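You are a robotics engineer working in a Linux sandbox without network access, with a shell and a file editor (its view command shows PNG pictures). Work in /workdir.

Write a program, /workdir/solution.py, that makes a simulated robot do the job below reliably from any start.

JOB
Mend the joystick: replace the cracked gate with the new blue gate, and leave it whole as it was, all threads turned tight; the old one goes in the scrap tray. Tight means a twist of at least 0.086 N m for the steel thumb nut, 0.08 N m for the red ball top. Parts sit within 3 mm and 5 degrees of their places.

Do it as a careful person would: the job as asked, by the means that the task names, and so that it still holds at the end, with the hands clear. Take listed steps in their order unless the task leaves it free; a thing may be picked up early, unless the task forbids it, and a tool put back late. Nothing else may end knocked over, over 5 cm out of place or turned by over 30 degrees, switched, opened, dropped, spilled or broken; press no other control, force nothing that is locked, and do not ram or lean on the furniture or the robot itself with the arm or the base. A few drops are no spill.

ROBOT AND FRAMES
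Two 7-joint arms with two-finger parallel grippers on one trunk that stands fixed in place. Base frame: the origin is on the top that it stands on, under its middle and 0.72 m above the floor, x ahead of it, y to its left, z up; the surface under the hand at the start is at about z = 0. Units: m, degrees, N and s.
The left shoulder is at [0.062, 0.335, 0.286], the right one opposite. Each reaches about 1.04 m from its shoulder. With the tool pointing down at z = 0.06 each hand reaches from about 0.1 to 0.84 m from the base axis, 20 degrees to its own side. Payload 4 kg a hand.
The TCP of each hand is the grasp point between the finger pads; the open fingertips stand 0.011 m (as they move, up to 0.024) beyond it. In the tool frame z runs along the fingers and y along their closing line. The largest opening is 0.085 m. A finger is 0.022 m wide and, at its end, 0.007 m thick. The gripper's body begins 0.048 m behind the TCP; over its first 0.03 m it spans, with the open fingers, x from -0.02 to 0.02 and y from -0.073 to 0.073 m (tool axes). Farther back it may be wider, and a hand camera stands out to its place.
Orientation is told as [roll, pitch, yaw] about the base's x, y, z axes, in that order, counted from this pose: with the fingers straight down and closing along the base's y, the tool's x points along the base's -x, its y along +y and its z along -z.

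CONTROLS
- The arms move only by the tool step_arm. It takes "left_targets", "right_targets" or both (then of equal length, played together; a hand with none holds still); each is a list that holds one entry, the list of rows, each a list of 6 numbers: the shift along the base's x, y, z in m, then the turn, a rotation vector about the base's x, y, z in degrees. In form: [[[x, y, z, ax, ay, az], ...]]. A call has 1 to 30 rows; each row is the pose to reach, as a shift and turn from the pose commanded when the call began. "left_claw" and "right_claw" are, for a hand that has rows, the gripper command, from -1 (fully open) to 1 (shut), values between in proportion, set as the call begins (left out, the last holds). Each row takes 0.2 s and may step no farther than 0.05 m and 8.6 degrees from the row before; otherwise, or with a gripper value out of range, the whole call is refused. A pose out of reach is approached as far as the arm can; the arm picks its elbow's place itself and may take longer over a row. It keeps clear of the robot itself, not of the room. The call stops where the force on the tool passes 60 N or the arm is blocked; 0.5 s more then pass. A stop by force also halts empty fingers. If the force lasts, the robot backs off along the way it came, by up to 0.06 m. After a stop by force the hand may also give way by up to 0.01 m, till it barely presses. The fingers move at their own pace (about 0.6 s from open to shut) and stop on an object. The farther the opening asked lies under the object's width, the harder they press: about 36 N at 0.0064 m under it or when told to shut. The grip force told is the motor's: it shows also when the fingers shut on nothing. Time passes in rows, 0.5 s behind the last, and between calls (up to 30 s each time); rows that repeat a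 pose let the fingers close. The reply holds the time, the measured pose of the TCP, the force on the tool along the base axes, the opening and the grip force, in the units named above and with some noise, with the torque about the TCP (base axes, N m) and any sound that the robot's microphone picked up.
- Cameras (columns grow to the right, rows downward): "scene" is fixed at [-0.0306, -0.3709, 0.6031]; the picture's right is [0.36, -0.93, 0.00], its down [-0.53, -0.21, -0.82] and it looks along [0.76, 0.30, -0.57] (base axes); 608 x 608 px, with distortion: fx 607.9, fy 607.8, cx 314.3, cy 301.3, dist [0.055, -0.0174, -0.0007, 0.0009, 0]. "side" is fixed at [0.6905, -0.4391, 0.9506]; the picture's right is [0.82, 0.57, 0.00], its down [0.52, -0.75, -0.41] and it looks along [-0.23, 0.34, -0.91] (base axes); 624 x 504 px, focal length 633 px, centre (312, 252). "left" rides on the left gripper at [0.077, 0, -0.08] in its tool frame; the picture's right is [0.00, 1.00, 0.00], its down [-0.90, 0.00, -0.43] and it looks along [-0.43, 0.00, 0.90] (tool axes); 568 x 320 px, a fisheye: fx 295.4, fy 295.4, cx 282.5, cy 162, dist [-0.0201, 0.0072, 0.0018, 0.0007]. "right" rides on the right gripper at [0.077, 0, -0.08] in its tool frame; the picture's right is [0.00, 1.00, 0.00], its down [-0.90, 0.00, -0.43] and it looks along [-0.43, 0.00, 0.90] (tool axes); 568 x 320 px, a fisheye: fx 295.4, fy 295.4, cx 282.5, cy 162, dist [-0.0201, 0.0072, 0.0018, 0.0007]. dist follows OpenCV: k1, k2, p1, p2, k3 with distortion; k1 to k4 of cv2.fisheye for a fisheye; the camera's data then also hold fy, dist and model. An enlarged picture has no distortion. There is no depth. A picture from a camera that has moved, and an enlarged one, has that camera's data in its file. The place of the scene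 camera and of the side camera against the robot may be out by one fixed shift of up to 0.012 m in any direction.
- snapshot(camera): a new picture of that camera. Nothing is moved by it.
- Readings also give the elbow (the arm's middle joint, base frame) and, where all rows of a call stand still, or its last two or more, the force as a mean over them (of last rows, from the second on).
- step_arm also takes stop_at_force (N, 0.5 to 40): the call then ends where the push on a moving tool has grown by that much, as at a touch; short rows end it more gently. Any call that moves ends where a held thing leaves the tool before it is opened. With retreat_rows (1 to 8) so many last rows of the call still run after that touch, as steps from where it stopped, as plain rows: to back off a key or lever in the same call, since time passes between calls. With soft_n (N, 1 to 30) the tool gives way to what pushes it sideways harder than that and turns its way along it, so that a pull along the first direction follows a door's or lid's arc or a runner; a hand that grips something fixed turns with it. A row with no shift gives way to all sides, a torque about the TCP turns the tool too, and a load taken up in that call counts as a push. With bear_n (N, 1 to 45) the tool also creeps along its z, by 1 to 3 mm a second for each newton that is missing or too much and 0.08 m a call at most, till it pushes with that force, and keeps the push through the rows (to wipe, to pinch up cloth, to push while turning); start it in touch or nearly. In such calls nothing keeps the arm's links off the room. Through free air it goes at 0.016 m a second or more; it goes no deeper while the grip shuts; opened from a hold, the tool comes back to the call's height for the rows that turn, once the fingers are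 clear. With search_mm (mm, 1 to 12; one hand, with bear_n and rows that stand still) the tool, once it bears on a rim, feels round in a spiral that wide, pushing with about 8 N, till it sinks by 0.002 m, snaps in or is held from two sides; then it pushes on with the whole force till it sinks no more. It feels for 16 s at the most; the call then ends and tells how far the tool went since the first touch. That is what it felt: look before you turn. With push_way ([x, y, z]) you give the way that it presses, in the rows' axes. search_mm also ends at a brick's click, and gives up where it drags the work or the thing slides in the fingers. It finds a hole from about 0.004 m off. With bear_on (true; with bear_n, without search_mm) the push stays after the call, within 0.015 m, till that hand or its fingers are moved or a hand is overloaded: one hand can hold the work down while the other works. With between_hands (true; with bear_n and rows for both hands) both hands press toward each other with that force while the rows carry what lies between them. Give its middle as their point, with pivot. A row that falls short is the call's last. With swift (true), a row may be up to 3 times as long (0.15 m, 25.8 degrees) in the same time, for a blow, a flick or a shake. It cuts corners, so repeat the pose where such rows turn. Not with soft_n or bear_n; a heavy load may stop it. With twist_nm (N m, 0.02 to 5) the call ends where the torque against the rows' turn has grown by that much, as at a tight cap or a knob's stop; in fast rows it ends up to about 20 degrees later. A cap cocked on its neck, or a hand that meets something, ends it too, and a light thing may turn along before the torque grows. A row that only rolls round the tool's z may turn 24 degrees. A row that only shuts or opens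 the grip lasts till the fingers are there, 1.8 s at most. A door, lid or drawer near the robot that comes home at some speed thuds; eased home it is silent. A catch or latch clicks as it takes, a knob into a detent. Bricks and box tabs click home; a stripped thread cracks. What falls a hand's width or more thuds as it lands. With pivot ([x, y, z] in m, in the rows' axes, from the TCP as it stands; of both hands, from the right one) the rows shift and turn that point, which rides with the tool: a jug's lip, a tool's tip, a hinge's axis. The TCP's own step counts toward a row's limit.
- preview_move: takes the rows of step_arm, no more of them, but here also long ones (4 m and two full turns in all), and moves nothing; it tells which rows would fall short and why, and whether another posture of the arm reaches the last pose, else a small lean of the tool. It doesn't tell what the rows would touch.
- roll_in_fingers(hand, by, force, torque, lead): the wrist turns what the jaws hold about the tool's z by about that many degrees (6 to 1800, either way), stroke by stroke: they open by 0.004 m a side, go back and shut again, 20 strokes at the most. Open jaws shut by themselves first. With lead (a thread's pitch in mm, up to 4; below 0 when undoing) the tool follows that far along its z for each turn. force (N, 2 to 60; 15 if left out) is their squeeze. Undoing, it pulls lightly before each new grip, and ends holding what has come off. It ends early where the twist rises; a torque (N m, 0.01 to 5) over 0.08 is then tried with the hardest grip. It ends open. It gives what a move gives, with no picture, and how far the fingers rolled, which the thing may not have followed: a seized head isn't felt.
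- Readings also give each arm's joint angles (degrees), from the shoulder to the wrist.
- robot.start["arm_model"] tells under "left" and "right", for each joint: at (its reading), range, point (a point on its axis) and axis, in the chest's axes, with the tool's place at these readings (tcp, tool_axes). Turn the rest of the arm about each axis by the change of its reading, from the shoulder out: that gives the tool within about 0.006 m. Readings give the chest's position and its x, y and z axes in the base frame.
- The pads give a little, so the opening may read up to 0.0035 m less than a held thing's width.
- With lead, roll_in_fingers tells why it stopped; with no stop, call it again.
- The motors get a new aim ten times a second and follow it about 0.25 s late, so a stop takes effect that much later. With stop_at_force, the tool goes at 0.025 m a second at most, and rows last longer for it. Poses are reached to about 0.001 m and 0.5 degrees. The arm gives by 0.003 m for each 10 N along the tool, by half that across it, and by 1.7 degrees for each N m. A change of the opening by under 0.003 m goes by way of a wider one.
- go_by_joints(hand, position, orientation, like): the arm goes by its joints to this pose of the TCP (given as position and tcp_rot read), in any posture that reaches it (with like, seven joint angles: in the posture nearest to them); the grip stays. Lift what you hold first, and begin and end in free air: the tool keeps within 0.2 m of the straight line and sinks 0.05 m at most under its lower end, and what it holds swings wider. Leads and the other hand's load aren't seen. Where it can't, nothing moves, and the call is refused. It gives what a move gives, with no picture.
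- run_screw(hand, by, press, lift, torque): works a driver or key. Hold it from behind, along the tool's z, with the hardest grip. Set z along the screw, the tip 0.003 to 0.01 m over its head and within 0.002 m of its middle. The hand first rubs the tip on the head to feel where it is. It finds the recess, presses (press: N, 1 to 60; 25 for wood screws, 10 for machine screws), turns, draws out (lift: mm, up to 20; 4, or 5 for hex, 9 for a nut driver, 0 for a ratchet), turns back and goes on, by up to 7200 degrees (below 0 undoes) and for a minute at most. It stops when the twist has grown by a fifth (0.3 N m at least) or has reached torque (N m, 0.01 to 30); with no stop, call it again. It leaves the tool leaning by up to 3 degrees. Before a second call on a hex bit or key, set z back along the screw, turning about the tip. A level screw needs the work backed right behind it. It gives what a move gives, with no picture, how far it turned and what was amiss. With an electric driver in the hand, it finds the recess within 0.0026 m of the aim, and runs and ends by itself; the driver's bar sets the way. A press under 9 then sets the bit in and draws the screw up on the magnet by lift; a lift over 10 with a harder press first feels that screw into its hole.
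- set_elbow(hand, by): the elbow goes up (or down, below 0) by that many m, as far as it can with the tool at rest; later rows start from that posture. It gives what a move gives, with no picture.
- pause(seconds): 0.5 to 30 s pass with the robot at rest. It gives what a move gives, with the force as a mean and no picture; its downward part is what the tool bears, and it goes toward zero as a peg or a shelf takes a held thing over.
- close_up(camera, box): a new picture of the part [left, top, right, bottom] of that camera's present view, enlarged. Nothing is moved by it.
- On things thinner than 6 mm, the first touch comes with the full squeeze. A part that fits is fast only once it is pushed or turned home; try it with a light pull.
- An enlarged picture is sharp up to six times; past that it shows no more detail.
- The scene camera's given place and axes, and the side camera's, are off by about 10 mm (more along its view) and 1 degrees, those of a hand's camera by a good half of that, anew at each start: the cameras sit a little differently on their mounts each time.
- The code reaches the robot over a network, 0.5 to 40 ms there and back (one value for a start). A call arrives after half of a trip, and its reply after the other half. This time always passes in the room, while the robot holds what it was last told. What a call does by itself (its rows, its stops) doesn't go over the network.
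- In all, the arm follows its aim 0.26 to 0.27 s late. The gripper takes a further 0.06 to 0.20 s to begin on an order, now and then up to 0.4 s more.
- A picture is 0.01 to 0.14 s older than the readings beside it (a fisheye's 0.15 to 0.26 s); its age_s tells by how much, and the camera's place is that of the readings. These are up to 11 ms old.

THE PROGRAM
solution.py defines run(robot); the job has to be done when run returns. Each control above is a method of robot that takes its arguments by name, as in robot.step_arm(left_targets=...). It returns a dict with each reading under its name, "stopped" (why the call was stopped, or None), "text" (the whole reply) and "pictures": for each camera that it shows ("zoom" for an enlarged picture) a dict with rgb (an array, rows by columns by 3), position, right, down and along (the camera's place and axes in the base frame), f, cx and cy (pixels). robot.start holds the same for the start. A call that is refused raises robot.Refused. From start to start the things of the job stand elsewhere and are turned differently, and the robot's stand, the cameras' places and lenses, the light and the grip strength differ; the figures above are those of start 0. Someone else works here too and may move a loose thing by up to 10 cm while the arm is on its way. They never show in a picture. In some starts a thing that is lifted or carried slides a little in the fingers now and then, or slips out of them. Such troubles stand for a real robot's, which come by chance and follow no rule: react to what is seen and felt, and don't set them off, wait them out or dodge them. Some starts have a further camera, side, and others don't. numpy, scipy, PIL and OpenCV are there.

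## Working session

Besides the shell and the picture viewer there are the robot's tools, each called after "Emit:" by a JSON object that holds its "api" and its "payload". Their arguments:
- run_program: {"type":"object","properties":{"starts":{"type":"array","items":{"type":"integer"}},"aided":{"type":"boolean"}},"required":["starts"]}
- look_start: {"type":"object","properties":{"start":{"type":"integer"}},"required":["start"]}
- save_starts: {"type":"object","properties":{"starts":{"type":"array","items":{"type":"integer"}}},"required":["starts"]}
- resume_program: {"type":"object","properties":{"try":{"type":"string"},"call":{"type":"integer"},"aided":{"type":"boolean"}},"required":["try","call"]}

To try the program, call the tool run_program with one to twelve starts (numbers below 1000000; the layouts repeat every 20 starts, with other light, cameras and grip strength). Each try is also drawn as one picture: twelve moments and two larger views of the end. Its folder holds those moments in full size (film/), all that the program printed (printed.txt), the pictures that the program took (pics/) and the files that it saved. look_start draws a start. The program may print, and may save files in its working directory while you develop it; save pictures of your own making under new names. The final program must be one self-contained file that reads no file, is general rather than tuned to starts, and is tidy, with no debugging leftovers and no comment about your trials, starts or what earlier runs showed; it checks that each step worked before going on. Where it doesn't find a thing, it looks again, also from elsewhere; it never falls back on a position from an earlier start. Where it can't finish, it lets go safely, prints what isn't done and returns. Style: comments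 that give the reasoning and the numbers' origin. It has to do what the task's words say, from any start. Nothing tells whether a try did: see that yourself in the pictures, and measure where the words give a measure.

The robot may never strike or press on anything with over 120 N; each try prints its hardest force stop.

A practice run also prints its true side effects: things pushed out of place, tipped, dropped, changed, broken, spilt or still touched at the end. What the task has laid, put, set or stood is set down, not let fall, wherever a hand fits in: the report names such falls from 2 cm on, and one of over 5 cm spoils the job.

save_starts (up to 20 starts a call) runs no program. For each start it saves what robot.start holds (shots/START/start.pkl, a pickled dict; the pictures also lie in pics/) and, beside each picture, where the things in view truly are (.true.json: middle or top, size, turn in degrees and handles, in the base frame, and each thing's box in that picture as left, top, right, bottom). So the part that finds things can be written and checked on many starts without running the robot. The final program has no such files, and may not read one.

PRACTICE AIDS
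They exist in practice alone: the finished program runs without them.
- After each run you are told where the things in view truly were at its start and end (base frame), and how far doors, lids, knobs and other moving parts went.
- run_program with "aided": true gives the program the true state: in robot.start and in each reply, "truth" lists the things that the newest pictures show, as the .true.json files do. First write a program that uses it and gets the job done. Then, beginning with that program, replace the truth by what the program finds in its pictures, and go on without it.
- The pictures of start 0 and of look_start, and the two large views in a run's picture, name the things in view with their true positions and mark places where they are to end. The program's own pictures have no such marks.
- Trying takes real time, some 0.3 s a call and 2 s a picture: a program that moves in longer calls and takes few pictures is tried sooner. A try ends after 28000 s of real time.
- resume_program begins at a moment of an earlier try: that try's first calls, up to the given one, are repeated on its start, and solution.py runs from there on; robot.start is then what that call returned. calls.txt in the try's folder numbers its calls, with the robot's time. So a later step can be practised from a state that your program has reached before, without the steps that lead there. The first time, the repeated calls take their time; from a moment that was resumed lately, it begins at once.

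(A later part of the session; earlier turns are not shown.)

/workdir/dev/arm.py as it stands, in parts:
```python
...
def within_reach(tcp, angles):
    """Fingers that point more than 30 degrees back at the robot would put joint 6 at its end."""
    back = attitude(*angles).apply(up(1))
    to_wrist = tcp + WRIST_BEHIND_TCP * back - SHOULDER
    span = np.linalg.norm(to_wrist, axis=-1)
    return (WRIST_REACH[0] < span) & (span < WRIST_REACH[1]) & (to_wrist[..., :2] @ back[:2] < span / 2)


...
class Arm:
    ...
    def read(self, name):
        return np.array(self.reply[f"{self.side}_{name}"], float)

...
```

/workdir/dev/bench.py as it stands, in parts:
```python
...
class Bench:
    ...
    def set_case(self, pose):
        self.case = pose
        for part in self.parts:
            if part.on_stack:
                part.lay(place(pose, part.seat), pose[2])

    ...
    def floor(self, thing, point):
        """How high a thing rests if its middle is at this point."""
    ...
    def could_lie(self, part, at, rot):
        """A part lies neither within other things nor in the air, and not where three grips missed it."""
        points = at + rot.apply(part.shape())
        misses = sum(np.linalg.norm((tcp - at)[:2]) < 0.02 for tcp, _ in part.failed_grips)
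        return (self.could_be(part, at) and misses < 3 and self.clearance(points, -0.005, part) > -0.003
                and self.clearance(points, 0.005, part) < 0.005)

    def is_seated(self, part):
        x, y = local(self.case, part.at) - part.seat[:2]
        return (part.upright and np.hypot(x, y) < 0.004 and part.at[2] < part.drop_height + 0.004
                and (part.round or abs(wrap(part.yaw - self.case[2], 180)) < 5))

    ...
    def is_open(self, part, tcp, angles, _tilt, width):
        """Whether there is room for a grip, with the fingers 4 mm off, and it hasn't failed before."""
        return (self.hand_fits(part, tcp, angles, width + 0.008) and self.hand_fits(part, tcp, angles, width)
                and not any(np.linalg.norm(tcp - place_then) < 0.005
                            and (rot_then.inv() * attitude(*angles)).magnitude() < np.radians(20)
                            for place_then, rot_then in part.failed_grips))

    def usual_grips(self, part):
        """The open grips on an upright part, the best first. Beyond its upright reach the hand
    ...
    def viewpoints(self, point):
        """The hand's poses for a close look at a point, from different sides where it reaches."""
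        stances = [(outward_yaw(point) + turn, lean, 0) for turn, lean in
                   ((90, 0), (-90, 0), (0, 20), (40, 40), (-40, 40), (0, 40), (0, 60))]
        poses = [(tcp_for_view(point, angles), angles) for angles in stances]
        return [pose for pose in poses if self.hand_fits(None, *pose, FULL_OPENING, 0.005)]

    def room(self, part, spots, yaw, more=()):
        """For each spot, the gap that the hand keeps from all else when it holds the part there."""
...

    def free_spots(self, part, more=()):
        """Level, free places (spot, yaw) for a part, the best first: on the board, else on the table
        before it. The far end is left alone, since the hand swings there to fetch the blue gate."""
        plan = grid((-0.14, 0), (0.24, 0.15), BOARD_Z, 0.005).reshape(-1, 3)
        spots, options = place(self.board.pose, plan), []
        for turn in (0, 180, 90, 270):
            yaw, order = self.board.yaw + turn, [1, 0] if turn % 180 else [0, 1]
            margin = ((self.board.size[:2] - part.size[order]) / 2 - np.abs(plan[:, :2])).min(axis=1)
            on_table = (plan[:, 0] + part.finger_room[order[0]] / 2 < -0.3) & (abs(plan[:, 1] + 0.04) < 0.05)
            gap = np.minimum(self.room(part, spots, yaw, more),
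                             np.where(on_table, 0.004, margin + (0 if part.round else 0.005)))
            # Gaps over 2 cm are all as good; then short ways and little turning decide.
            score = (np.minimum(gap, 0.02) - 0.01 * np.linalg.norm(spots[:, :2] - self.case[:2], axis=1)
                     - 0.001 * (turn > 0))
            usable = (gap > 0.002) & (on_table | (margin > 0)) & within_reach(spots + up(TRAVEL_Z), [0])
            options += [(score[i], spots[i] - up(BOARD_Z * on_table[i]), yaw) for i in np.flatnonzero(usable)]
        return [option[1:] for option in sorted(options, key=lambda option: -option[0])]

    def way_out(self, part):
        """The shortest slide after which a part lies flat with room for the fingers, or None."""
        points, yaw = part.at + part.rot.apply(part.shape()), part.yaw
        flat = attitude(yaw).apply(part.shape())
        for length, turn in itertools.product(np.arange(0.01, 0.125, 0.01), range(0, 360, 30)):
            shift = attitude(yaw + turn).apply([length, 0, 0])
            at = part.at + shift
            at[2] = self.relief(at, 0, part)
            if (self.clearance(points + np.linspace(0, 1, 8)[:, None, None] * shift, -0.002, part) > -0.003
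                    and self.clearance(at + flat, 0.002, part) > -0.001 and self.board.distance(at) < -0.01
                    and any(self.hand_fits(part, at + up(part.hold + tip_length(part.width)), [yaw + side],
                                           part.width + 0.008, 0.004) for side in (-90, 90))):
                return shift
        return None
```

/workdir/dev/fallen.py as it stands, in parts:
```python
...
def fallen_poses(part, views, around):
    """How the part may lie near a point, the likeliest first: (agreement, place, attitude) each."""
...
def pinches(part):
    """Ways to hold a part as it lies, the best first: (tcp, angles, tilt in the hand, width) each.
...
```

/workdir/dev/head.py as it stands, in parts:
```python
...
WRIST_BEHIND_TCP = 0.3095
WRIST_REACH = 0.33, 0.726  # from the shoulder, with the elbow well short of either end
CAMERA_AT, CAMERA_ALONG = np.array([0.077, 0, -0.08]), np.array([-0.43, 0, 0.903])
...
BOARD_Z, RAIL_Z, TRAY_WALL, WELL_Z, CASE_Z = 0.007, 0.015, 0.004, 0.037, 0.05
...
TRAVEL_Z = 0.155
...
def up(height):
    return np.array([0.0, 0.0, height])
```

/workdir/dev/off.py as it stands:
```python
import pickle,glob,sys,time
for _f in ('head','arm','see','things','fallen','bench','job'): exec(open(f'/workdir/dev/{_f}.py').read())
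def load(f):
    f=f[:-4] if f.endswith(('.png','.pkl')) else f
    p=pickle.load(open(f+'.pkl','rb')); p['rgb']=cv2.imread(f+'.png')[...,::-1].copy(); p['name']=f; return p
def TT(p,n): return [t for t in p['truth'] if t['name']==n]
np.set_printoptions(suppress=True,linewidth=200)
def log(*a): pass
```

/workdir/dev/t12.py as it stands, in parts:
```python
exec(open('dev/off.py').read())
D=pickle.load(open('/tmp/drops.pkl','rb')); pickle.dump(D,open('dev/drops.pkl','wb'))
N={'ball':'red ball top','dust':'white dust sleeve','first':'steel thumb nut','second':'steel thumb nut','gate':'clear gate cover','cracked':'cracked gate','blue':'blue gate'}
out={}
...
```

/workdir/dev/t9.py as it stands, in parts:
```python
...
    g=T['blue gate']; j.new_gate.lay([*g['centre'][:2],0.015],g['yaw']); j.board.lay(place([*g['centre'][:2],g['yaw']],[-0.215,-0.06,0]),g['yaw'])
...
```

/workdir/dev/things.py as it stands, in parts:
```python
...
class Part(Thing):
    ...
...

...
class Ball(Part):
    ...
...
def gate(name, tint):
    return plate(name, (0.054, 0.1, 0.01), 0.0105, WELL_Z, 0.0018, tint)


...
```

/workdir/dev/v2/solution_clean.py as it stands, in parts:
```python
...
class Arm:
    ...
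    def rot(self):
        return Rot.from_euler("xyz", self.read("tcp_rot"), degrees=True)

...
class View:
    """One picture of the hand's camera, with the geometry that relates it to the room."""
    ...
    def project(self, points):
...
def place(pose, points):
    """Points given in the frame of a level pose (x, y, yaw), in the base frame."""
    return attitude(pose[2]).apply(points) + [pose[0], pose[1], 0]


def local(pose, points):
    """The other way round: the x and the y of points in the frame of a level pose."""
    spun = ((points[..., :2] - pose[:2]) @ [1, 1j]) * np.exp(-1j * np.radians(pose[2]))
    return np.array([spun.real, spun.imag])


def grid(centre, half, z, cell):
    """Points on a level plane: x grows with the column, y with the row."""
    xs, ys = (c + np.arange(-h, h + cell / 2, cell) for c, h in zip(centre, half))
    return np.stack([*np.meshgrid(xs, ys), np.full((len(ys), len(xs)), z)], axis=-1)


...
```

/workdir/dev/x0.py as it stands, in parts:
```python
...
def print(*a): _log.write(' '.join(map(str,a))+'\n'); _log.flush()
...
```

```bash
        """Get hold of a part that has been found, and free it from its thread."""
        log("== take", part.name)  #DEV
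        if part.on_stack:
            self.check_case(part)
        if part.on_stack and part.pitch:
            self.unscrew(part)
            self.measure_grasp()
        else:
            self.grip(part, *part.grip_from_above(part.yaw - 90) if part.on_stack else self.usual_grips(part)[0])
            self.measure_grasp(resting=True)
        part.on_stack = False

    # ----------------------------------------------------------------------- threads

    def stroke_ends(self, part):
        """The yaws between which the wrist can turn there: the clockwise end first."""
        middle = outward_yaw(place(self.case, part.seat))
        return middle - 160, middle + 160

    def regrip(self, part, turns_out, yaw):
        """Let go of a part that is so many turns off its seat, turn back, and hold it again."""
        at = place(self.case, part.seat) + up(part.pitch * np.clip(turns_out, 0, THREAD_TURNS))
        self.held = None
        self.arm.move(at + up(part.hold + tip_length(part.width)), width=part.width + 0.009, rest=2)
        self.arm.note_landing()
        self.arm.roll(self.arm.yaw - yaw)
        self.clasp(part, part.width)
        self.grasp[:3] = 0, 0, at[2] - self.arm.position[2]

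    def is_held_by_thread(self):
        """A light pull; the arm gives 1.2 mm before it feels 4 N."""
        return not self.arm.feel_to(self.arm.aim + up(0.006), step=0.001)

    def unscrew(self, part):
        begin, end = self.stroke_ends(part)
        self.arm.roll(self.arm.yaw - begin)
        self.grip(part, *part.grip_from_above(self.arm.yaw))
        turns = 0.0
        for _ in range(THREAD_TURNS + 5):
            turns -= self.arm.roll(self.arm.yaw - end) / 360
            if not self.is_held_by_thread() and self.arm.feel_to(self.arm.aim + up(0.008), 6):
                log("UNSCREWED", round(turns, 2))  #DEV
                return
            self.regrip(part, turns, begin)
        raise Unfinished(f"the {part.name} does not come off its thread")

    def tighten(self, part):
        """Turn on in small steps, and return the twist that the part withstood. It is read right
        after each step, while the hand still turns; at rest it ebbs away.

        The ball runs up against a hard stop, so it goes by single degrees. The nut's twist grows
        over some 35 degrees, and a weak grip cams over its corners, one every 45 degrees."""
        step, count = (1.0, 30) if part is self.ball else (3.0, 45)
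        twists = []
        for _ in range(count):
            self.arm.roll(step)
            twists.append(self.arm.read("ft_torque")[2])
            twist = np.mean(sorted(twists)[-3:])
            if twist >= TWIST_GOAL or twists[-1] >= 1.5 * TWIST_GOAL:
                break
        return twist

    def screw_home(self, part):
        arm = self.arm
        end, begin = self.stroke_ends(part)
        turns = arm.roll(arm.yaw - end, bear_n=3, twist_nm=0.07) / 360
        if not self.is_held_by_thread():
            raise Unfinished(f"the {part.name} did not catch its thread")
        part.on_stack, twists = True, []
        for _ in range(THREAD_TURNS + 6):
            self.regrip(part, THREAD_TURNS - turns, begin)
            # A fast stroke ends 20 degrees late, which is too late for the ball's hard stop.
            pace = 8 if part is self.ball and turns > THREAD_TURNS - 2 else 23
            turns += arm.roll(arm.yaw - end, pace, twist_nm=0.07) / 360
            if arm.reply["stopped"]:
                self.regrip(part, THREAD_TURNS - turns, begin)
                twists.append(self.tighten(part))
                log("TIGHT", part.name, round(turns, 2), twists)  #DEV
                if twists[-1] >= TWIST_PROOF or len(twists) == 4:
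                    break
        if not (self.measure_grasp() and abs(self.held_at[2] - part.seat[2]) < 0.002):
            raise Unfinished(f"the {part.name} did not run down to its seat")
        log("HOME", part.name, np.round(self.held_at * 1000, 1))  #DEV
        if max(twists, default=0) < TWIST_PROOF:
            self.doubts.append(f"the {part.name} was not felt to be tight")

    # ----------------------------------------------------------------------- putting together

    def settle(self, goal, yaw):
        """Bring the part within 0.35 mm of the line through the goal, and within 0.4 degrees.

        Each move lands with a scatter of its own, but the readings are exact and a creep keeps
        the line. So the hand bobs by 2 mm until a landing is good."""
        arm = self.arm
        yaw, lean, _ = self.level_attitude(yaw)
        for attempt in range(16):
            askew = not self.held.round and abs(wrap(arm.read("tcp_rot")[2] - yaw)) > 0.4
            if askew:
                arm.aim_rot = arm.rot
            elif np.linalg.norm((self.held_at - goal)[:2]) < 0.00035:
                break
            tcp = goal - arm.rot.apply(self.grasp[:3]) + up(0.002 * (attempt % 2 == 0))
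            arm.move(tcp, (wrist_yaw(yaw, tcp), lean) if askew else None, rest=2)
            arm.note_landing()
        log("SETTLED", attempt, np.round((self.held_at - goal) * 1000, 2))  #DEV

    def slide_on(self, part):
        """Creep down with 3 N until the part is as low as it goes. Where it sticks on a tip or a
        shoulder, feel round in a spiral of 2 mm, lightly enough to leave the case standing."""
        arm, spirals = self.arm, 0
        press = dict(bear_n=3, push_way=[0, 0, -1])
        while True:
            before = self.held_at[2]
            # With 3 N it creeps about 1 mm a row.
            arm.play(np.zeros((int(np.clip((before - part.drop_height) * 1000 + 3, 5, 30)), 6)), **press)
            log("CREEP", round(self.held_at[2] * 1000, 1))  #DEV
            if self.held_at[2] < part.drop_height + 0.001:
                return
            if before - self.held_at[2] > 0.001:
                continue
            # It may be home after all, having slid down in the fingers.
            if self.measure_grasp() and self.held_at[2] < part.drop_height + 0.0012:
                return
            if spirals == 3:
                raise Unfinished(f"the {part.name} does not slide on")
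            spirals += 1
            steps = np.arange(1, 29)
            path = 0.0022 * np.minimum(steps / 22, 1) * np.exp(1j * (0.7 * steps + 2 * spirals))
            arm.play([[p.real, p.imag, 0, 0, 0, 0] for p in (*path, 0j, 0j)], **press)

    # ----------------------------------------------------------------------- the steps

    def remove(self, part):
        """Take a part off the stack and lay it aside."""
        if part.on_stack or part.astray:
            self.find(part)
            self.take(part)
            self.put_aside(part)

    def scrap(self, part):
        """Lay the cracked gate in the tray, and look again until it is seen lying there."""
        for _ in range(3):
            if not self.locate(self.tray):
                raise Unfinished("the scrap tray was not found")
            self.find(part)
            if self.is_scrapped(part):
                return
            self.take(part)
            spot = self.tray.at + up(TRAY_WALL)
            # The tray fits the gate either way round; the camera goes on the side with more room.
            self.set_down(spot, min(self.tray.yaw, self.tray.yaw + 180, key=lambda yaw: max(
                0.15, local(self.board.pose, spot + attitude(yaw).apply([0, CAMERA_AT[0], 0]))[1])))
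        raise Unfinished(f"the {part.name} is not in the tray")

    def fit(self, part):
        """Put a part in its place on the stack, and screw it tight if it has a thread."""
        if not part.astray:  # a fallen one may hide the buttons
            self.check_case(part)
        self.find(part)
        self.take(part)
        log("== fit", part.name)  #DEV
        if part.round and self.level_attitude(0)[1]:
            raise Unfinished(f"the {part.name} is not held upright")
        goal = place(self.case, [*part.seat[:2], part.entry + 0.006])
        self.carry(*self.hand_pose(goal, self.case[2]))
        if not self.case_has_stayed():
            self.check_case(part)
            goal = place(self.case, [*part.seat[:2], part.entry + 0.006])
        if not self.measure_grasp():
            raise Unfinished(f"the {part.name} sits askew in the fingers")
        tcp, angles = self.hand_pose(goal, self.case[2])
        self.arm.move([*tcp[:2], self.arm.aim[2]], (wrist_yaw(angles[0], tcp), *angles[1:]))
        if not self.arm.feel_to(tcp):
            raise Unfinished(f"the {part.name} met something over its place")
        self.arm.note_landing()
        self.settle(goal, self.case[2])
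        self.slide_on(part)
        # Only round its studs or its shaft can a part be this low and still in line.
        if np.linalg.norm((self.held_at - goal)[:2]) > 0.003 or self.held_at[2] < part.seat[2] - 0.004:
            raise Unfinished(f"the {part.name} went beside its place")
        if part.pitch:
            self.screw_home(part)
        self.release()
        part.on_stack, part.astray = True, False
        self.set_case(self.case)

    def check_stack(self, part):
        """A last look at the joystick: the ball and both nuts must show at their places."""
        self.check_case(part)
        found = see_stack(self.look(MIDDLE), self.case)
        log("STACK", len(found))  #DEV
        if len(found) < 3:
            self.doubts.append("the ball and the nuts were not all seen in their places")

    # ----------------------------------------------------------------------- the whole of it

    def get_clear(self):
        """After a failed step, go up: with the part if it comes freely, else without it."""
        with suppress(Unfinished):
            if self.held and self.arm.load and self.rise():
                return
        self.release()
        self.rise()

    def recover(self, part):
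        """Get the hand free and empty. A part that is set down and gripped anew sits squarely again."""
        self.get_clear()
        with suppress(Unfinished):  # a knock may have moved the case, or a fallen plate hide it
            self.check_case(part)
        if self.held and self.arm.load:
            self.measure_grasp()
            self.put_aside(self.held)
        elif self.held:
            self.release()

    def persist(self, step, part):
        """Do a step; after a failure, start it afresh from wherever things then are."""
        for failures in range(8):
            try:
                if failures:
                    self.recover(part)
                    # If it goes wrong again, the part may not lie as it is thought to.
                    part.astray |= failures > 1
                return step(part)
            except (Unfinished, self.robot.Refused) as trouble:
                log("!! TROUBLE", part.name, trouble)  #DEV
                print(f"Trouble with the {part.name}: {trouble}.")
        raise Unfinished(f"gave up on the {part.name}")

    def steps(self):
        """Last down is first up, so no part lies in the way of the fingers for another."""
        stack = [self.cover, *self.nuts[::-1], self.sleeve, self.ball]
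        return [*((f"take off the {part.name}", self.remove, part) for part in stack[::-1]),
                ("lay the cracked gate in the scrap tray", self.scrap, self.old_gate),
                *((f"fit the {part.name}", self.fit, part) for part in (self.new_gate, *stack)),
                ("check the scrap tray", self.scrap, self.old_gate),
                ("check the joystick", self.check_stack, self.ball)]

    def withdraw(self):
        """Set down whatever is still held, and leave the hand high over the work."""
        for _ in range(3):
            with suppress(Unfinished, self.robot.Refused):
                if self.held:
                    self.recover(self.held)
                return self.place_camera(np.array([0.6, -0.12, 0.48]), -90, 20)


def run(robot):
    # The left hand starts over the leaflet, where the right one's wrist would meet it.
    left = Arm(robot, "left")
    for stop in ([*left.aim[:2], 0.4], [0.36, 0.3, 0.42]):
        with suppress(Unfinished):  # with a joint at its end, it gets as near as it can
            left.move(stop)
    job = Job(robot)
    to_do = job.steps()
    try:
        job.calibrate()
        job.take_stock()
        while to_do:
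            job.persist(*to_do[0][1:])
            to_do.pop(0)
    except (Unfinished, robot.Refused) as trouble:
        print(f"Stopped: {trouble}. Not done: {'; '.join(name for name, *_ in to_do)}.")
    job.withdraw()
    for doubt in job.doubts:
        print(f"Not sure: {doubt}.")
    if not to_do and not job.doubts:
        print("The joystick is mended.")
E
python3 - <<'E'
def sub(f,a,b):
    s=open(f).read(); assert s.count(a)==1,(f,a,s.count(a)); open(f,'w').write(s.replace(a,b))
import os; os.chdir('/workdir')
sub('dev/arm.py','''def tool_axes(rot):''','''def turn_in_hand(tilt, skew):
    """A held part's attitude against the hand's. Its width lies along the closing line."""
    return attitude(0, -tilt) * attitude(90 + skew)


def tool_axes(rot):''')
sub('dev/things.py','''    @property
    def pose(self):''','''    def nearest_yaw(self, yaw):
        """Pictures don't tell a plate's ends apart, or how a round thing is turned."""
        return self.yaw + (0 if self.round else wrap(yaw - self.yaw, 180))

    @property
    def pose(self):''')
sub('dev/things.py','''    def grip_from_above(self, yaw''','''    def lay_as_seen(self, _views, at, rot, floor):
        """Note a pose from the pictures. If it is nearly level on its floor, it is exactly so."""
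        yaw = self.nearest_yaw(angles_of(rot)[0])
        if self.lay(at, yaw, rot).upright:
            middle = at + rot.apply(self.middle) - self.middle
            self.lay([*middle[:2], floor if abs(middle[2] - floor) < 0.003 else middle[2]], yaw)

    def grip_from_above(self, yaw''')
sub('dev/things.py','''        return ways[darkness.argmax()] if darkness.max() > 0.4 else None
''','''        return ways[darkness.argmax()] if darkness.max() > 0.4 else None

    def lay_as_seen(self, views, at, rot, floor):
        """With its bore hidden, it is upright if it sits 3 mm low, on its flat. Else it is taken to
        lie on its side: standing it up from there turns it, and may bring the bore to light."""
        centre = at + rot.apply(self.middle)
        bore = self.bore(views, centre)
        if bore is None:
            bore = up(-1) if centre[2] < floor + 0.016 else attitude(self.yaw + 60).apply([1, 0, 0])
        rot = standing_along(-bore)
        super().lay_as_seen(views, centre - rot.apply(self.middle), rot, floor)
''')
sub('dev/bench.py','''        tray, tray_z = self.tray.distance(points), self.tray.at[2]
        prisms = [(self.board.distance(points), BOARD_Z),
                  (case, WELL_Z), (np.maximum(case, -well), CASE_Z),
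                  (apart(on_case, (0, 0), (0.01, 0.01)), SHAFT_TOP_Z),
                  (tray, tray_z + TRAY_WALL), (np.maximum(tray, -TRAY_WALL - tray), tray_z + self.tray.size[2]),
''','''        prisms = [(self.board.distance(points), BOARD_Z),
                  (case, WELL_Z), (np.maximum(case, -well), CASE_Z),
                  (apart(on_case, (0, 0), (0.01, 0.01)), SHAFT_TOP_Z),
''')
sub('dev/bench.py','''        for part in self.parts:
            if part is not without and''','''        if self.tray.at is not None:
            tray, z = self.tray.distance(points), self.tray.at[2]
            prisms += [(tray, z + TRAY_WALL), (np.maximum(tray, -TRAY_WALL - tray), z + self.tray.size[2])]
        for part in self.parts:
            if part is not without and''')
E
cat > dev/mk.sh <<'E'
# mk.sh [clean | extra.py]
cd /workdir
if [ "$1" = clean ]; then cat dev/head.py dev/arm.py dev/see.py dev/things.py dev/fallen.py dev/bench.py dev/job.py | grep -v '#DEV$' > solution.py
else cat dev/head.py dev/dbg.py dev/arm.py dev/see.py dev/things.py dev/fallen.py dev/bench.py dev/job.py $1 > solution.py; fi
python3 -c "import ast;ast.parse(open('solution.py').read())"
E
sed -i "s/'fallen','job'/'fallen','bench','job'/" dev/off.py
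cat > dev/t9.py <<'E'
exec(open('dev/off.py').read())
sys.path.insert(0,'.'); from truth import truth
class R: start=pickle.load(open('shots/0/start.pkl','rb'))
def layout(s):
    T=truth(s); j=Job(R); k=T['joystick case']; j.set_case(np.array([*place([*k['centre'][:2],k['yaw']],[-0.068,0,0])[:2],k['yaw']]))
    g=T['blue gate']; j.new_gate.lay([*g['centre'][:2],0.015],g['yaw']); j.board.lay(place([*g['centre'][:2],g['yaw']],[-0.215,-0.06,0]),g['yaw'])
    t=T['scrap tray']; j.tray.lay([*t['centre'][:2],0.007],t['yaw']); return j
if __name__=='__main__':
  for s in range(20):
    j=layout(s); t0=time.time(); g=j.usual_grips(j.new_gate)
    out=f'{s:2d} blue {[w[2] for w in g]} far {not can_come_down_on(j.new_gate.at,[0]):d} vp {len(j.viewpoints(j.new_gate.at))} {len(j.viewpoints(j.tray.at))}'
    def sd(spot,yaw): j.held.lay(spot,yaw); j.held.astray=False; j.held=None
    j.set_down=sd
    for p in (j.ball,j.sleeve,*j.nuts,j.cover,j.new_gate):
        p.on_stack=False; p.astray=True; j.held=p; j.arm.load=p.width; j.grasp=np.array([0,0,-p.hold-tip_length(p.width),0,0])
        try:
            j.put_aside(p); b=local(j.board.pose,p.at)*1000; g=j.usual_grips(p)
            out+=f' | {j.room(p,p.at[None],p.yaw)[0]*1000:3.0f} {b[0]:4.0f} {b[1]:4.0f} {p.yaw-j.board.yaw:3.0f} g{len(g)} v{len(j.viewpoints(p.at))}'
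        except Unfinished as e: out+=' | none'
    print(out,'%.1fs'%(time.time()-t0))
E
python3 dev/t9.py
```

```text
 0 blue [] far 1 vp 5 2 |  20 -170  -70   0 g12 v3 |  22   50  -80   0 g12 v6 |  20 -240  -70   0 g12 v2 |  20 -225 -120   0 g12 v2 |  21  -55 -105  90 g2 v5 | none 12.8s
 1 blue [] far 1 vp 5 2 |  21  -25 -105   0 g8 v5 |  21   45  -95   0 g12 v6 |  19  -85 -120  90 g12 v5 |  19  100 -105  90 g12 v6 |  21 -180 -100  90 g2 v2 | none 13.0s
 2 blue [] far 1 vp 4 3 |  21 -115 -110   0 g6 v5 |  23  -45 -115   0 g12 v6 |  22   25 -120   0 g12 v6 |  15  -15  125 180 g3 v5 |  18 -230 -105  90 g2 v2 | none 15.1s
 3 blue [] far 1 vp 5 2 |  20  -95   80   0 g6 v5 |  20  -25   85 180 g12 v5 |  22   45   95 180 g12 v6 |  15   90  105  90 g12 v6 |  21 -210 -105  90 g2 v2 | none 13.6s
 4 blue [] far 1 vp 5 2 |  21  -90 -110   0 g6 v5 |  23  -20 -115   0 g12 v5 |  22   50 -120   0 g12 v6 |  15   10  125 180 g3 v5 |  23 -215 -105  90 g2 v2 | none 12.5s
 5 blue [] far 1 vp 4 2 |  20  -70  -85   0 g12 v5 |  22    0  -85   0 g12 v6 |  22   70  -90   0 g12 v6 |  10   40 -130   0 g12 v6 |  20 -195 -105 270 g2 v2 | none 13.8s
 6 blue [] far 1 vp 4 3 |  20  -65  -85   0 g8 v5 |  22    5  -80   0 g12 v6 |  22   75  -80   0 g12 v6 |  20 -125  -95  90 g12 v5 |  21 -220 -105  90 g2 v2 | none 14.1s
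 7 blue [] far 1 vp 5 2 |  21  -35  110 180 g12 v5 |  21   35   95 180 g12 v6 |  21 -105  120 180 g9 v5 |  23   95   95  90 g12 v6 |  24 -215 -105  90 g2 v2 | none 13.4s
 8 blue [] far 1 vp 5 2 |  21 -190  -75   0 g12 v2 |  24   30  -75   0 g12 v6 |  20  100  -70   0 g12 v6 |  20   90 -120   0 g12 v6 |  21  -75 -105  90 g2 v5 | none 13.2s
 9 blue [] far 1 vp 5 2 |  20  -85  -95   0 g6 v5 |  23  -15  -95   0 g12 v5 |  22   55  -95   0 g12 v6 |  15  100 -105  90 g12 v6 |  21 -210 -105  90 g2 v2 | none 10.8s
10 blue [] far 1 vp 4 2 |  20  -80   80   0 g10 v5 |  21  -10   90 180 g12 v6 |  21   50  110  90 g12 v5 |  18 -135  120  90 g9 v3 |  22 -190 -105  90 g2 v3 | none 11.0s
11 blue [] far 1 vp 4 3 |  20   10 -110   0 g6 v6 |  21   80 -105   0 g12 v6 |  21  -60 -120   0 g12 v5 |  16  -80  125 180 g5 v4 |  21 -190 -105  90 g2 v3 | none 10.6s
12 blue [] far 1 vp 5 2 |  20  -90   95 180 g12 v5 |  21  -20  115 180 g11 v6 |  20   90 -120   0 g12 v6 |  13 -140   85  90 g12 v5 |  21 -190 -105  90 g2 v3 | none 11.4s
13 blue [] far 1 vp 5 2 |  18  -30 -115   0 g6 v5 |  20   40 -115   0 g12 v6 |  20 -100 -120   0 g12 v5 |  18 -125  120 180 g9 v5 |  20 -215 -105  90 g2 v2 | none 10.4s
14 blue [] far 1 vp 5 4 |  21 -160   65   0 g12 v3 |  23 -230   65   0 g12 v2 |  23  -70  100 180 g12 v5 |  20 -270  120 180 g9 v2 |  20 -180  -30   0 g2 v2 |  12 -270  -15   0 g2 v2 10.6s
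15 blue [] far 1 vp 5 2 |  21  -60  105 180 g10 v5 |  21   10  110 180 g12 v6 |  23 -120  110  90 g12 v5 |  17   75  120 180 g9 v5 |  20 -180 -105  90 g2 v2 | none 11.2s
16 blue [] far 1 vp 4 3 |  18 -105  115 180 g3 v5 |  17  -40  115 180 g11 v6 |  19   65 -120   0 g12 v6 |  20   30  120 180 g9 v4 |  21 -225 -100  90 g2 v2 | none 12.0s
17 blue [] far 1 vp 5 2 |  20  -75  100 180 g12 v5 |  19 -135   95  90 g12 v5 |  21   -5  115 180 g9 v6 |  16   95 -120   0 g12 v6 |  21 -180 -100  90 g2 v3 | none 11.2s
18 blue [] far 1 vp 5 2 |  20  -25  105 180 g12 v5 |  20   50   90 180 g12 v6 |  20  -95  115 180 g9 v5 |  15 -140  125 270 g9 v4 |  22 -215 -105  90 g2 v2 | none 10.6s
19 blue [] far 1 vp 5 2 |  20  -50 -110   0 g10 v5 |  23   20 -105   0 g12 v6 |  22   90 -100   0 g12 v6 |  18 -105 -120  90 g12 v5 |  20 -200 -105  90 g2 v2 | none 12.1s
```

```bash
cd /workdir && cat > dev/ed.py <<'E'
def sub(f,a,b):
    f='/workdir/dev/'+f; s=open(f).read(); assert s.count(a)==1,(f,a,s.count(a)); open(f,'w').write(s.replace(a,b))
def between(f,a,b,new):
    f='/workdir/dev/'+f; s=open(f).read(); assert s.count(a)==1,(f,a,s.count(a)); i=s.index(a); j=s.index(b,i); open(f,'w').write(s[:i]+new+s[j:])
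E
python3 - <<'E'
import sys; sys.path.insert(0,'dev'); from ed import *
between('bench.py','    def free_spots(','    def way_out(','''    def free_spots(self, part, more=()):
        """Level, free places (spot, yaw) for a part, the best first. The board's far end is left
        alone, since the hand swings there to fetch the blue gate."""
        plan = grid((-0.1, 0), (0.2, 0.15), BOARD_Z, 0.005).reshape(-1, 3)
        spots, options = place(self.board.pose, plan), []
        for turn in (0, 180, 90, 270):
            yaw, size = self.board.yaw + turn, part.size[1::-1] if turn % 180 else part.size[:2]
            margin = ((self.board.size[:2] - size) / 2 - np.abs(plan[:, :2])).min(axis=1)
            gap = np.minimum(self.room(part, spots, yaw, more), margin + (0 if part.round else 0.005))
            # Gaps over 2 cm are all as good; then short ways and little turning decide.
            score = (np.minimum(gap, 0.02) - 0.01 * np.linalg.norm(spots[:, :2] - self.case[:2], axis=1)
                     - 0.001 * (turn > 0))
            usable = (gap > 0.002) & (margin > 0) & within_reach(spots + up(TRAVEL_Z), [0])
            options += [(score[i], spots[i], yaw) for i in np.flatnonzero(usable)]
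        if part in (self.old_gate, self.new_gate):
            # On a full board a gate can wait on the cover, which is not needed before it.
            options.append((-1, self.cover.at + up(self.cover.size[2]), self.cover.yaw))
        return [option[1:] for option in sorted(options, key=lambda option: -option[0])]

''')
sub('bench.py','((90, 0), (-90, 0), (0, 20), (40, 40)','((90, 0), (-90, 0), (0, 20), (0, 0), (40, 40)')
sub('head.py','WRIST_REACH = 0.33, 0.726','WRIST_REACH = 0.3, 0.726')
E
python3 dev/t9.py | cut -c1-250
cat > dev/t13.py <<'E'
__name__='x'; exec(open('dev/t9.py').read())
def log(*a):
    if a[0]=='BORE': print('    ',*a)
D=pickle.load(open('dev/drops.pkl','rb'))
N={'ball':'red ball top','dust':'white dust sleeve','first':'steel thumb nut','second':'steel thumb nut','gate':'clear gate cover','cracked':'cracked gate','blue':'blue gate'}
for i,(name,tilt,*fs) in enumerate(D):
    k=name.split()[0]
    if sys.argv[1]!=('b' if k=='ball' else 'r' if k in('dust','first','second') else 'p'): continue
    P=[load(f) for f in fs]; views=[View(p,p['mount']) for p in P]; v=views[0]
    j=layout(int(fs[0].split('start')[1].split('/')[0])%20); j.set_case(P[0]['case'])
    part=[p for p in j.parts if p.name==name or p.name.split()[0]==k][0]
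    for p in j.parts[:j.parts.index(part)+1]: p.on_stack=False; p.at=np.array([0,0,0.])
    c=min((np.array(t['centre']) for t in TT(P[0],N[k])),key=lambda c:np.linalg.norm(v.project(c)-284))
    t0=time.time(); res=fallen_poses(part,views,c+[0.01,-0.015,0]); t1=time.time()
    mid=lambda at,r: at+r.apply(part.middle)
    print(i,k,tilt,'%.1f'%(t1-t0),'|'.join(f" {s:.2f} z{mid(m,r)[2]*1000:.1f} e{np.linalg.norm(mid(m,r)-c)*1000:.1f} t{np.degrees(np.arccos(r.apply(up(1))[2])):.0f} {j.could_lie(part,m,r):d} " for s,m,r in res[:4]))
    res=[r for r in res if j.could_lie(part,*r[1:])]
    if res:
        part.lay_as_seen(views,*res[0][1:],j.floor(part,res[0][1])); t0=time.time()
        g=j.usual_grips(part); pin=next((g for g in pinches(part) if j.is_open(part,*g)),None)
        print('      case',np.round(local(j.case,part.at)*1000),'tilt %.0f'%np.degrees(np.arccos(part.rot.apply(up(1))[2])),'seated',j.is_seated(part),'usual',len(g),'pinch',pin and (np.round(pin[1]).tolist(),round(pin[2]),pin[3]),'' if g or pin else ('drag',j.way_out(part)),'%.1fs'%(time.time()-t0))
E
(OMP_NUM_THREADS=1 python3 dev/t13.py b > /tmp/b.txt; OMP_NUM_THREADS=1 python3 dev/t13.py p > /tmp/p.txt) & OMP_NUM_THREADS=1 python3 dev/t13.py r > /tmp/r.txt; wait; cat /tmp/b.txt /tmp/r.txt /tmp/p.txt
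```

```text
 0 blue [] far 1 vp 5 4 |  20 -170  -70   0 g12 v6 |  22   50  -80   0 g12 v7 |  20 -240  -70   0 g12 v3 |  20 -225 -120   0 g12 v4 |  21  -55 -105  90 g2 v6 |  24  -55 -105  90 g2 v6 10.7s
 1 blue [] far 1 vp 5 3 |  21  -25 -105   0 g8 v6 |  21   45  -95   0 g12 v7 |  19  -85 -120  90 g12 v6 |  19  100 -105  90 g12 v6 |  21 -180 -100  90 g2 v4 |  24 -180 -100  90 g2 v4 10.3s
 2 blue [] far 1 vp 4 6 |  21 -115 -110   0 g6 v6 |  23  -45 -115   0 g12 v7 |  22   25 -120   0 g12 v7 |  15  -15  125 180 g3 v6 |  18 -230 -105  90 g2 v4 |  20 -230 -105  90 g2 v4 11.5s
 3 blue [] far 1 vp 5 4 |  20  -95   80   0 g6 v6 |  20  -25   85 180 g12 v7 |  22   45   95 180 g12 v7 |  15   90  105  90 g12 v6 |  21 -210 -105  90 g2 v3 |  24 -210 -105  90 g2 v3 13.3s
 4 blue [] far 1 vp 5 4 |  21  -90 -110   0 g6 v6 |  23  -20 -115   0 g12 v7 |  22   50 -120   0 g12 v7 |  15   10  125 180 g3 v6 |  23 -215 -105  90 g2 v3 |  25 -215 -105  90 g2 v3 13.0s
 5 blue [] far 1 vp 4 4 |  20  -70  -85   0 g12 v6 |  22    0  -85   0 g12 v7 |  22   70  -90   0 g12 v6 |  10   40 -130   0 g12 v7 |  20 -195 -105 270 g2 v4 |  22 -195 -105 270 g2 v4 12.9s
 6 blue [] far 1 vp 4 4 |  20  -65  -85   0 g8 v6 |  22    5  -80   0 g12 v7 |  22   75  -80   0 g12 v6 |  20 -125  -95  90 g12 v6 |  21 -220 -105  90 g2 v4 |  23 -220 -105  90 g2 v4 14.0s
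 7 blue [] far 1 vp 5 3 |  21  -35  110 180 g12 v7 |  21   35   95 180 g12 v7 |  21 -105  120 180 g9 v6 |  23   95   95  90 g12 v6 |  24 -215 -105  90 g2 v3 |  26 -215 -105  90 g2 v3 14.9s
 8 blue [] far 1 vp 5 3 |  21 -190  -75   0 g12 v3 |  24   30  -75   0 g12 v7 |  20  100  -70   0 g12 v7 |  21 -260  -75   0 g12 v3 |  21  -75 -105  90 g2 v6 |  23  -75 -105  90 g2 v6 14.0s
 9 blue [] far 1 vp 5 4 |  20  -85  -95   0 g6 v6 |  23  -15  -95   0 g12 v7 |  22   55  -95   0 g12 v7 |  15  100 -105  90 g12 v6 |  21 -210 -105  90 g2 v3 |  23 -210 -105  90 g2 v3 14.4s
10 blue [] far 1 vp 4 4 |  20  -80   80   0 g10 v7 |  21  -10   90 180 g12 v7 |  21   50  110  90 g12 v5 |  18 -135  120  90 g9 v4 |  22 -190 -105  90 g2 v6 |  24 -190 -105  90 g2 v6 12.8s
11 blue [] far 1 vp 4 4 |  20   10 -110   0 g6 v7 |  21   80 -105   0 g12 v6 |  21  -60 -120   0 g12 v7 |  16  -80  125 180 g5 v6 |  21 -190 -105  90 g2 v4 |  24 -190 -105  90 g2 v4 12.6s
12 blue [] far 1 vp 5 4 |  20  -90   95 180 g12 v6 |  21  -20  115 180 g11 v7 |  20   90 -120   0 g12 v6 |  13 -140   85  90 g12 v6 |  21 -190 -105  90 g2 v4 |  25 -190 -105  90 g2 v4 14.0s
13 blue [] far 1 vp 5 4 |  18  -30 -115   0 g6 v7 |  20   40 -115   0 g12 v7 |  20 -100 -120   0 g12 v6 |  18 -125  120 180 g9 v6 |  20 -215 -105  90 g2 v3 |  22 -215 -105  90 g2 v3 14.7s
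14 blue [] far 1 vp 5 4 |  21 -160   65   0 g12 v6 |  23 -230   65   0 g12 v4 |  23  -70  100 180 g12 v6 |  20 -270  120 180 g9 v4 |  20 -180  -30   0 g2 v4 |  12 -270  -30   0 g2 v3 15.2s
15 blue [] far 1 vp 5 4 |  21  -60  105 180 g10 v7 |  21   10  110 180 g12 v7 |  23 -120  110  90 g12 v6 |  17   75  120 180 g9 v5 |  20 -180 -105  90 g2 v4 |  24 -180 -105  90 g2 v4 12.1s
16 blue [] far 1 vp 4 4 |  18 -105  115 180 g3 v7 |  17  -40  115 180 g11 v7 |  19   65 -120   0 g12 v6 |  20   30  120 180 g9 v4 |  21 -225 -100  90 g2 v4 |  23 -225 -100  90 g2 v4 13.4s
17 blue [] far 1 vp 5 4 |  20  -75  100 180 g12 v7 |  19 -135   95  90 g12 v6 |  21   -5  115 180 g9 v7 |  16   95 -120   0 g12 v6 |  21 -180 -100  90 g2 v4 |  24 -180 -100  90 g2 v4 11.9s
18 blue [] far 1 vp 5 3 |  20  -25  105 180 g12 v7 |  20   50   90 180 g12 v7 |  20  -95  115 180 g9 v6 |  15 -140  125 270 g9 v5 |  22 -215 -105  90 g2 v3 |  24 -215 -105  90 g2 v3 11.5s
19 blue [] far 1 vp 5 4 |  20  -50 -110   0 g10 v6 |  23   20 -105   0 g12 v7 |  22   90 -100   0 g12 v7 |  18 -105 -120  90 g12 v6 |  20 -200 -105  90 g2 v3 |  24 -200 -105  90 g2 v3 11.7s
0 ball 130 0.8  0.85 z24.9 e2.0 t39 1 | 0.22 z73.2 e66.8 t17 0 
     BORE 0.32 [-0.77 -0.06  0.64]
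      case [-77.   4.] tilt 90 seated False usual 0 pinch ([9.0, -15.0, 0.0], 75, 0.035)  1.6s
1 ball 128 1.0  0.96 z64.7 e0.9 t10 1 
     BORE 0.66 [-0.49  0.64  0.6 ]
      case [-49.  32.] tilt 127 seated False usual 0 pinch ([129.0, -25.0, 0.0], 102, 0.035)  0.2s
5 ball 132 0.9  0.94 z64.2 e1.1 t17 1 
     BORE 0.68 [-0.51  0.57  0.64]
      case [-47. -42.] tilt 130 seated False usual 0 pinch ([133.0, -25.0, 0.0], 105, 0.035)  0.2s
10 ball 17 0.9  0.95 z64.4 e0.9 t28 1 
     BORE 0.0 [-0.81 -0.22  0.54]
      case [-34. -36.] tilt 90 seated False usual 0 pinch ([56.0, -25.0, 0.0], 65, 0.035)  0.2s
13 ball 79 0.8  0.93 z64.8 e1.3 t32 1 
     BORE 0.0 [-0.81 -0.22  0.54]
      case [-34.  31.] tilt 90 seated False usual 0 pinch ([58.0, -25.0, 0.0], 65, 0.035)  0.2s
17 ball 0 0.9  0.92 z64.4 e2.6 t10 1 
     BORE 0.0 [-0.79 -0.33  0.51]
      case [ -1. -69.] tilt 0 seated False usual 6 pinch ([-91.0, 0.0, 0.0], 0, 0.035)  0.3s
24 ball 54 0.8  0.95 z63.4 e0.7 t4 1 
     BORE 0.0 [-0.79 -0.33  0.51]
      case [-33. -10.] tilt 90 seated False usual 0 pinch ([67.0, -25.0, 0.0], 65, 0.035)  0.1s
27 ball 104 0.7  0.84 z28.3 e1.7 t25 1 
     BORE 0.0 [-0.74 -0.39  0.55]
      case [-116.   98.] tilt 90 seated False usual 0 pinch None ('drag', array([0.00442358, 0.00896838, 0.        ])) 8.4s
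2 dust 180 14.2  0.94 z51.0 e1.1 t179 1 | 0.93 z51.0 e1.1 t179 1 | 0.92 z51.2 e1.2 t179 1 | 0.83 z54.0 e7.3 t153 1 
      case [-40. -17.] tilt 179 seated False usual 0 pinch ([31.0, -25.0, 0.0], 154, 0.032)  0.3s
3 first 41 12.6  0.87 z58.3 e25.1 t2 0 | 0.88 z58.3 e25.1 t2 0 | 0.88 z58.3 e25.1 t2 0 | 0.88 z58.8 e25.0 t12 0 
      case [-26.  38.] tilt 36 seated False usual 0 pinch ([-126.0, 45.0, 0.0], 80, 0.0197)  1.1s
6 dust 107 12.9  0.72 z17.7 e1.3 t105 1 | 0.52 z11.4 e52.5 t96 0 | 0.50 z11.4 e70.4 t85 0 | 0.50 z11.9 e52.5 t92 0 
      case [ 45. -98.] tilt 105 seated False usual 0 pinch ([88.0, -25.0, 0.0], 80, 0.0152)  0.1s
7 first 0 11.9  0.93 z59.2 e1.2 t6 1 | 0.93 z59.5 e1.3 t6 1 | 0.93 z59.3 e1.3 t6 1 | 0.93 z59.2 e1.2 t5 1 
      case [-19. -41.] tilt 0 seated False usual 4 pinch ([-137.0, 0.0, 0.0], 0, 0.0197)  1.7s
8 second 180 12.7  0.97 z59.4 e58.1 t5 1 | 0.97 z59.5 e58.0 t4 1 | 0.97 z59.5 e58.0 t4 1 | 0.96 z59.5 e58.0 t4 1 
      case [-19. -41.] tilt 0 seated False usual 4 pinch ([-137.0, 0.0, 0.0], 0, 0.0197)  1.4s
11 dust 80 13.4  0.74 z71.0 e0.3 t80 1 | 0.52 z74.8 e4.8 t65 1 | 0.48 z75.4 e7.3 t116 1 | 0.46 z73.7 e6.7 t119 1 
      case [ 2. -7.] tilt 80 seated False usual 0 pinch ([-94.0, 60.0, 0.0], -20, 0.0152)  0.1s
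12 second 90 13.0  0.56 z48.1 e4.3 t92 1 | 0.51 z30.3 e17.1 t99 0 | 0.45 z49.8 e3.1 t158 1 | 0.43 z48.9 e3.0 t148 1 
      case [-31.  42.] tilt 92 seated False usual 0 pinch None ('drag', None) 1.6s
14 dust 107 14.0  0.79 z64.0 e0.8 t107 1 | 0.51 z61.4 e3.5 t91 0 | 0.57 z59.4 e28.7 t151 1 | 0.47 z69.9 e8.8 t73 1 
      case [-10.  13.] tilt 107 seated False usual 0 pinch ([-77.0, -5.0, 0.0], 102, 0.032)  0.1s
15 first 21 13.5  0.88 z57.7 e0.9 t22 1 | 0.88 z57.7 e0.9 t24 1 | 0.89 z57.5 e0.7 t21 1 | 0.88 z56.8 e1.2 t15 1 
      case [-24. -56.] tilt 22 seated False usual 0 pinch ([-92.0, 0.0, 0.0], -22, 0.0197)  0.2s
16 second 0 13.9  0.96 z58.8 e0.6 t2 1 | 0.96 z59.0 e0.6 t1 1 | 0.96 z59.0 e0.8 t2 1 | 0.95 z59.0 e0.7 t0 1 
      case [-21.  -0.] tilt 0 seated False usual 2 pinch ([-17.0, 0.0, 0.0], 0, 0.0197)  1.9s
18 dust 0 14.0  0.89 z78.8 e0.7 t0 1 | 0.89 z78.8 e0.7 t0 1 | 0.78 z54.5 e24.5 t177 0 | 0.80 z54.8 e24.2 t172 0 
      case [  4. -40.] tilt 0 seated False usual 12 pinch ([-91.0, 0.0, 0.0], 0, 0.0152)  0.3s
19 second 180 10.0  0.78 z14.3 e1.5 t177 1 | 0.75 z14.5 e1.6 t177 1 | 0.75 z14.3 e1.5 t176 1 | 0.89 z12.1 e1.4 t10 1 
      case [-84.  68.] tilt 177 seated False usual 0 pinch ([-23.0, -15.0, 0.0], 162, 0.0197)  1.8s
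25 dust 107 10.3  0.78 z64.4 e0.5 t107 1 | 0.49 z81.5 e18.1 t77 1 | 0.49 z23.6 e40.4 t91 0 | 0.44 z83.1 e19.9 t90 1 
      case [ -7. -14.] tilt 107 seated False usual 0 pinch None ('drag', array([-0.04818404, -0.03575329,  0.        ])) 1.2s
26 second 90 8.5  0.65 z60.9 e1.8 t92 1 | 0.53 z52.0 e25.7 t156 0 | 0.51 z51.1 e26.3 t153 0 | 0.50 z49.9 e27.6 t151 0 
      case [-28. -13.] tilt 92 seated False usual 0 pinch ([-121.0, 0.0, 0.0], 92, 0.0197)  0.1s
28 dust 107 9.6  0.77 z64.9 e0.9 t107 1 | 0.65 z60.1 e4.3 t106 0 | 0.42 z59.6 e4.7 t66 0 | 0.43 z50.8 e15.6 t99 0 
      case [-14.  11.] tilt 107 seated False usual 0 pinch ([-49.0, -5.0, 0.0], 102, 0.032)  0.2s
29 first 21 9.4  0.90 z58.5 e1.5 t24 1 | 0.89 z58.2 e1.3 t23 1 | 0.89 z58.3 e1.3 t23 1 | 0.82 z57.1 e2.0 t15 1 
      case [ -3. -56.] tilt 24 seated False usual 0 pinch ([-79.0, 0.0, 0.0], -24, 0.0197)  0.1s
30 second 90 10.1  0.88 z58.5 e47.1 t19 1 | 0.84 z58.0 e47.2 t19 1 | 0.52 z58.0 e48.2 t173 1 | 0.51 z58.0 e48.2 t172 1 
      case [ -3. -56.] tilt 19 seated False usual 0 pinch ([-86.0, 0.0, 0.0], -19, 0.0197)  0.1s
4 blue 15 10.1  0.87 z71.5 e1.8 t16 1 | 0.87 z71.5 e1.8 t15 1 | 0.86 z71.4 e1.7 t16 1 | 0.85 z71.1 e1.6 t17 1 
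      case [-0. -0.] tilt 16 seated False usual 0 pinch ([-92.0, 4.0, -16.0], 0, 0.054)  0.0s
9 blue 165 11.3  0.83 z56.6 e1.1 t14 1 | 0.83 z56.8 e1.1 t14 1 | 0.83 z56.5 e1.2 t14 1 | 0.83 z57.2 e1.0 t14 1 
      case [57.  0.] tilt 14 seated False usual 0 pinch ([-77.0, 0.0, 14.0], 0, 0.054)  0.2s
20 blue 5 13.5  0.85 z59.7 e0.8 t1 1 | 0.85 z59.9 e0.8 t1 1 | 0.85 z60.0 e0.5 t1 1 | 0.84 z60.4 e0.7 t6 1 
      case [52. 28.] tilt 0 seated False usual 2 pinch ([-97.0, 0.0, 0.0], 0, 0.054)  0.0s
21 blue 180 11.5  0.90 z11.6 e0.6 t2 1 | 0.90 z11.7 e0.6 t1 1 | 0.90 z11.8 e0.5 t1 1 | 0.88 z12.8 e0.9 t3 1 
      case [ 93. 155.] tilt 0 seated False usual 1 pinch ([107.0, 0.0, 0.0], 0, 0.054)  0.0s
22 blue 177 12.5  0.88 z58.5 e1.6 t4 1 | 0.88 z58.6 e1.7 t4 1 | 0.88 z58.6 e1.7 t3 1 | 0.88 z58.6 e1.7 t3 1 
      case [44. 21.] tilt 0 seated False usual 0 pinch ([-97.0, 15.0, 0.0], 15, 0.054)  0.2s
23 blue 173 12.0  0.86 z59.7 e1.5 t6 1 | 0.86 z59.8 e1.4 t6 1 | 0.86 z59.8 e1.4 t6 1 | 0.85 z60.0 e1.2 t7 1 
      case [62. 31.] tilt 6 seated False usual 0 pinch ([-83.0, -5.0, 6.0], -3, 0.054)  0.0s
31 gate 15 14.0  0.83 z28.7 e1.0 t15 1 | 0.83 z28.7 e1.0 t14 1 | 0.82 z28.6 e0.9 t15 1 | 0.81 z-2.0 e74.6 t70 0 
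      case [-136.   14.] tilt 15 seated False usual 0 pinch ([-43.0, -14.0, 2.0], 0, 0.058)  0.0s
32 cracked 15 12.1  0.89 z56.8 e1.2 t17 1 | 0.89 z56.9 e1.1 t17 1 | 0.89 z56.8 e1.2 t16 1 | 0.63 z50.2 e7.0 t12 0 
      case [-35. -20.] tilt 17 seated False usual 0 pinch ([-93.0, -15.0, -14.0], -6, 0.054)  0.5s
33 blue 0 11.4  0.86 z61.7 e1.4 t2 1 | 0.86 z61.9 e1.3 t2 1 | 0.86 z62.0 e1.2 t2 1 | 0.86 z61.5 e1.7 t1 1 
      case [174.  28.] tilt 0 seated False usual 2 pinch ([-71.0, 0.0, 0.0], 0, 0.054)  0.0s
```

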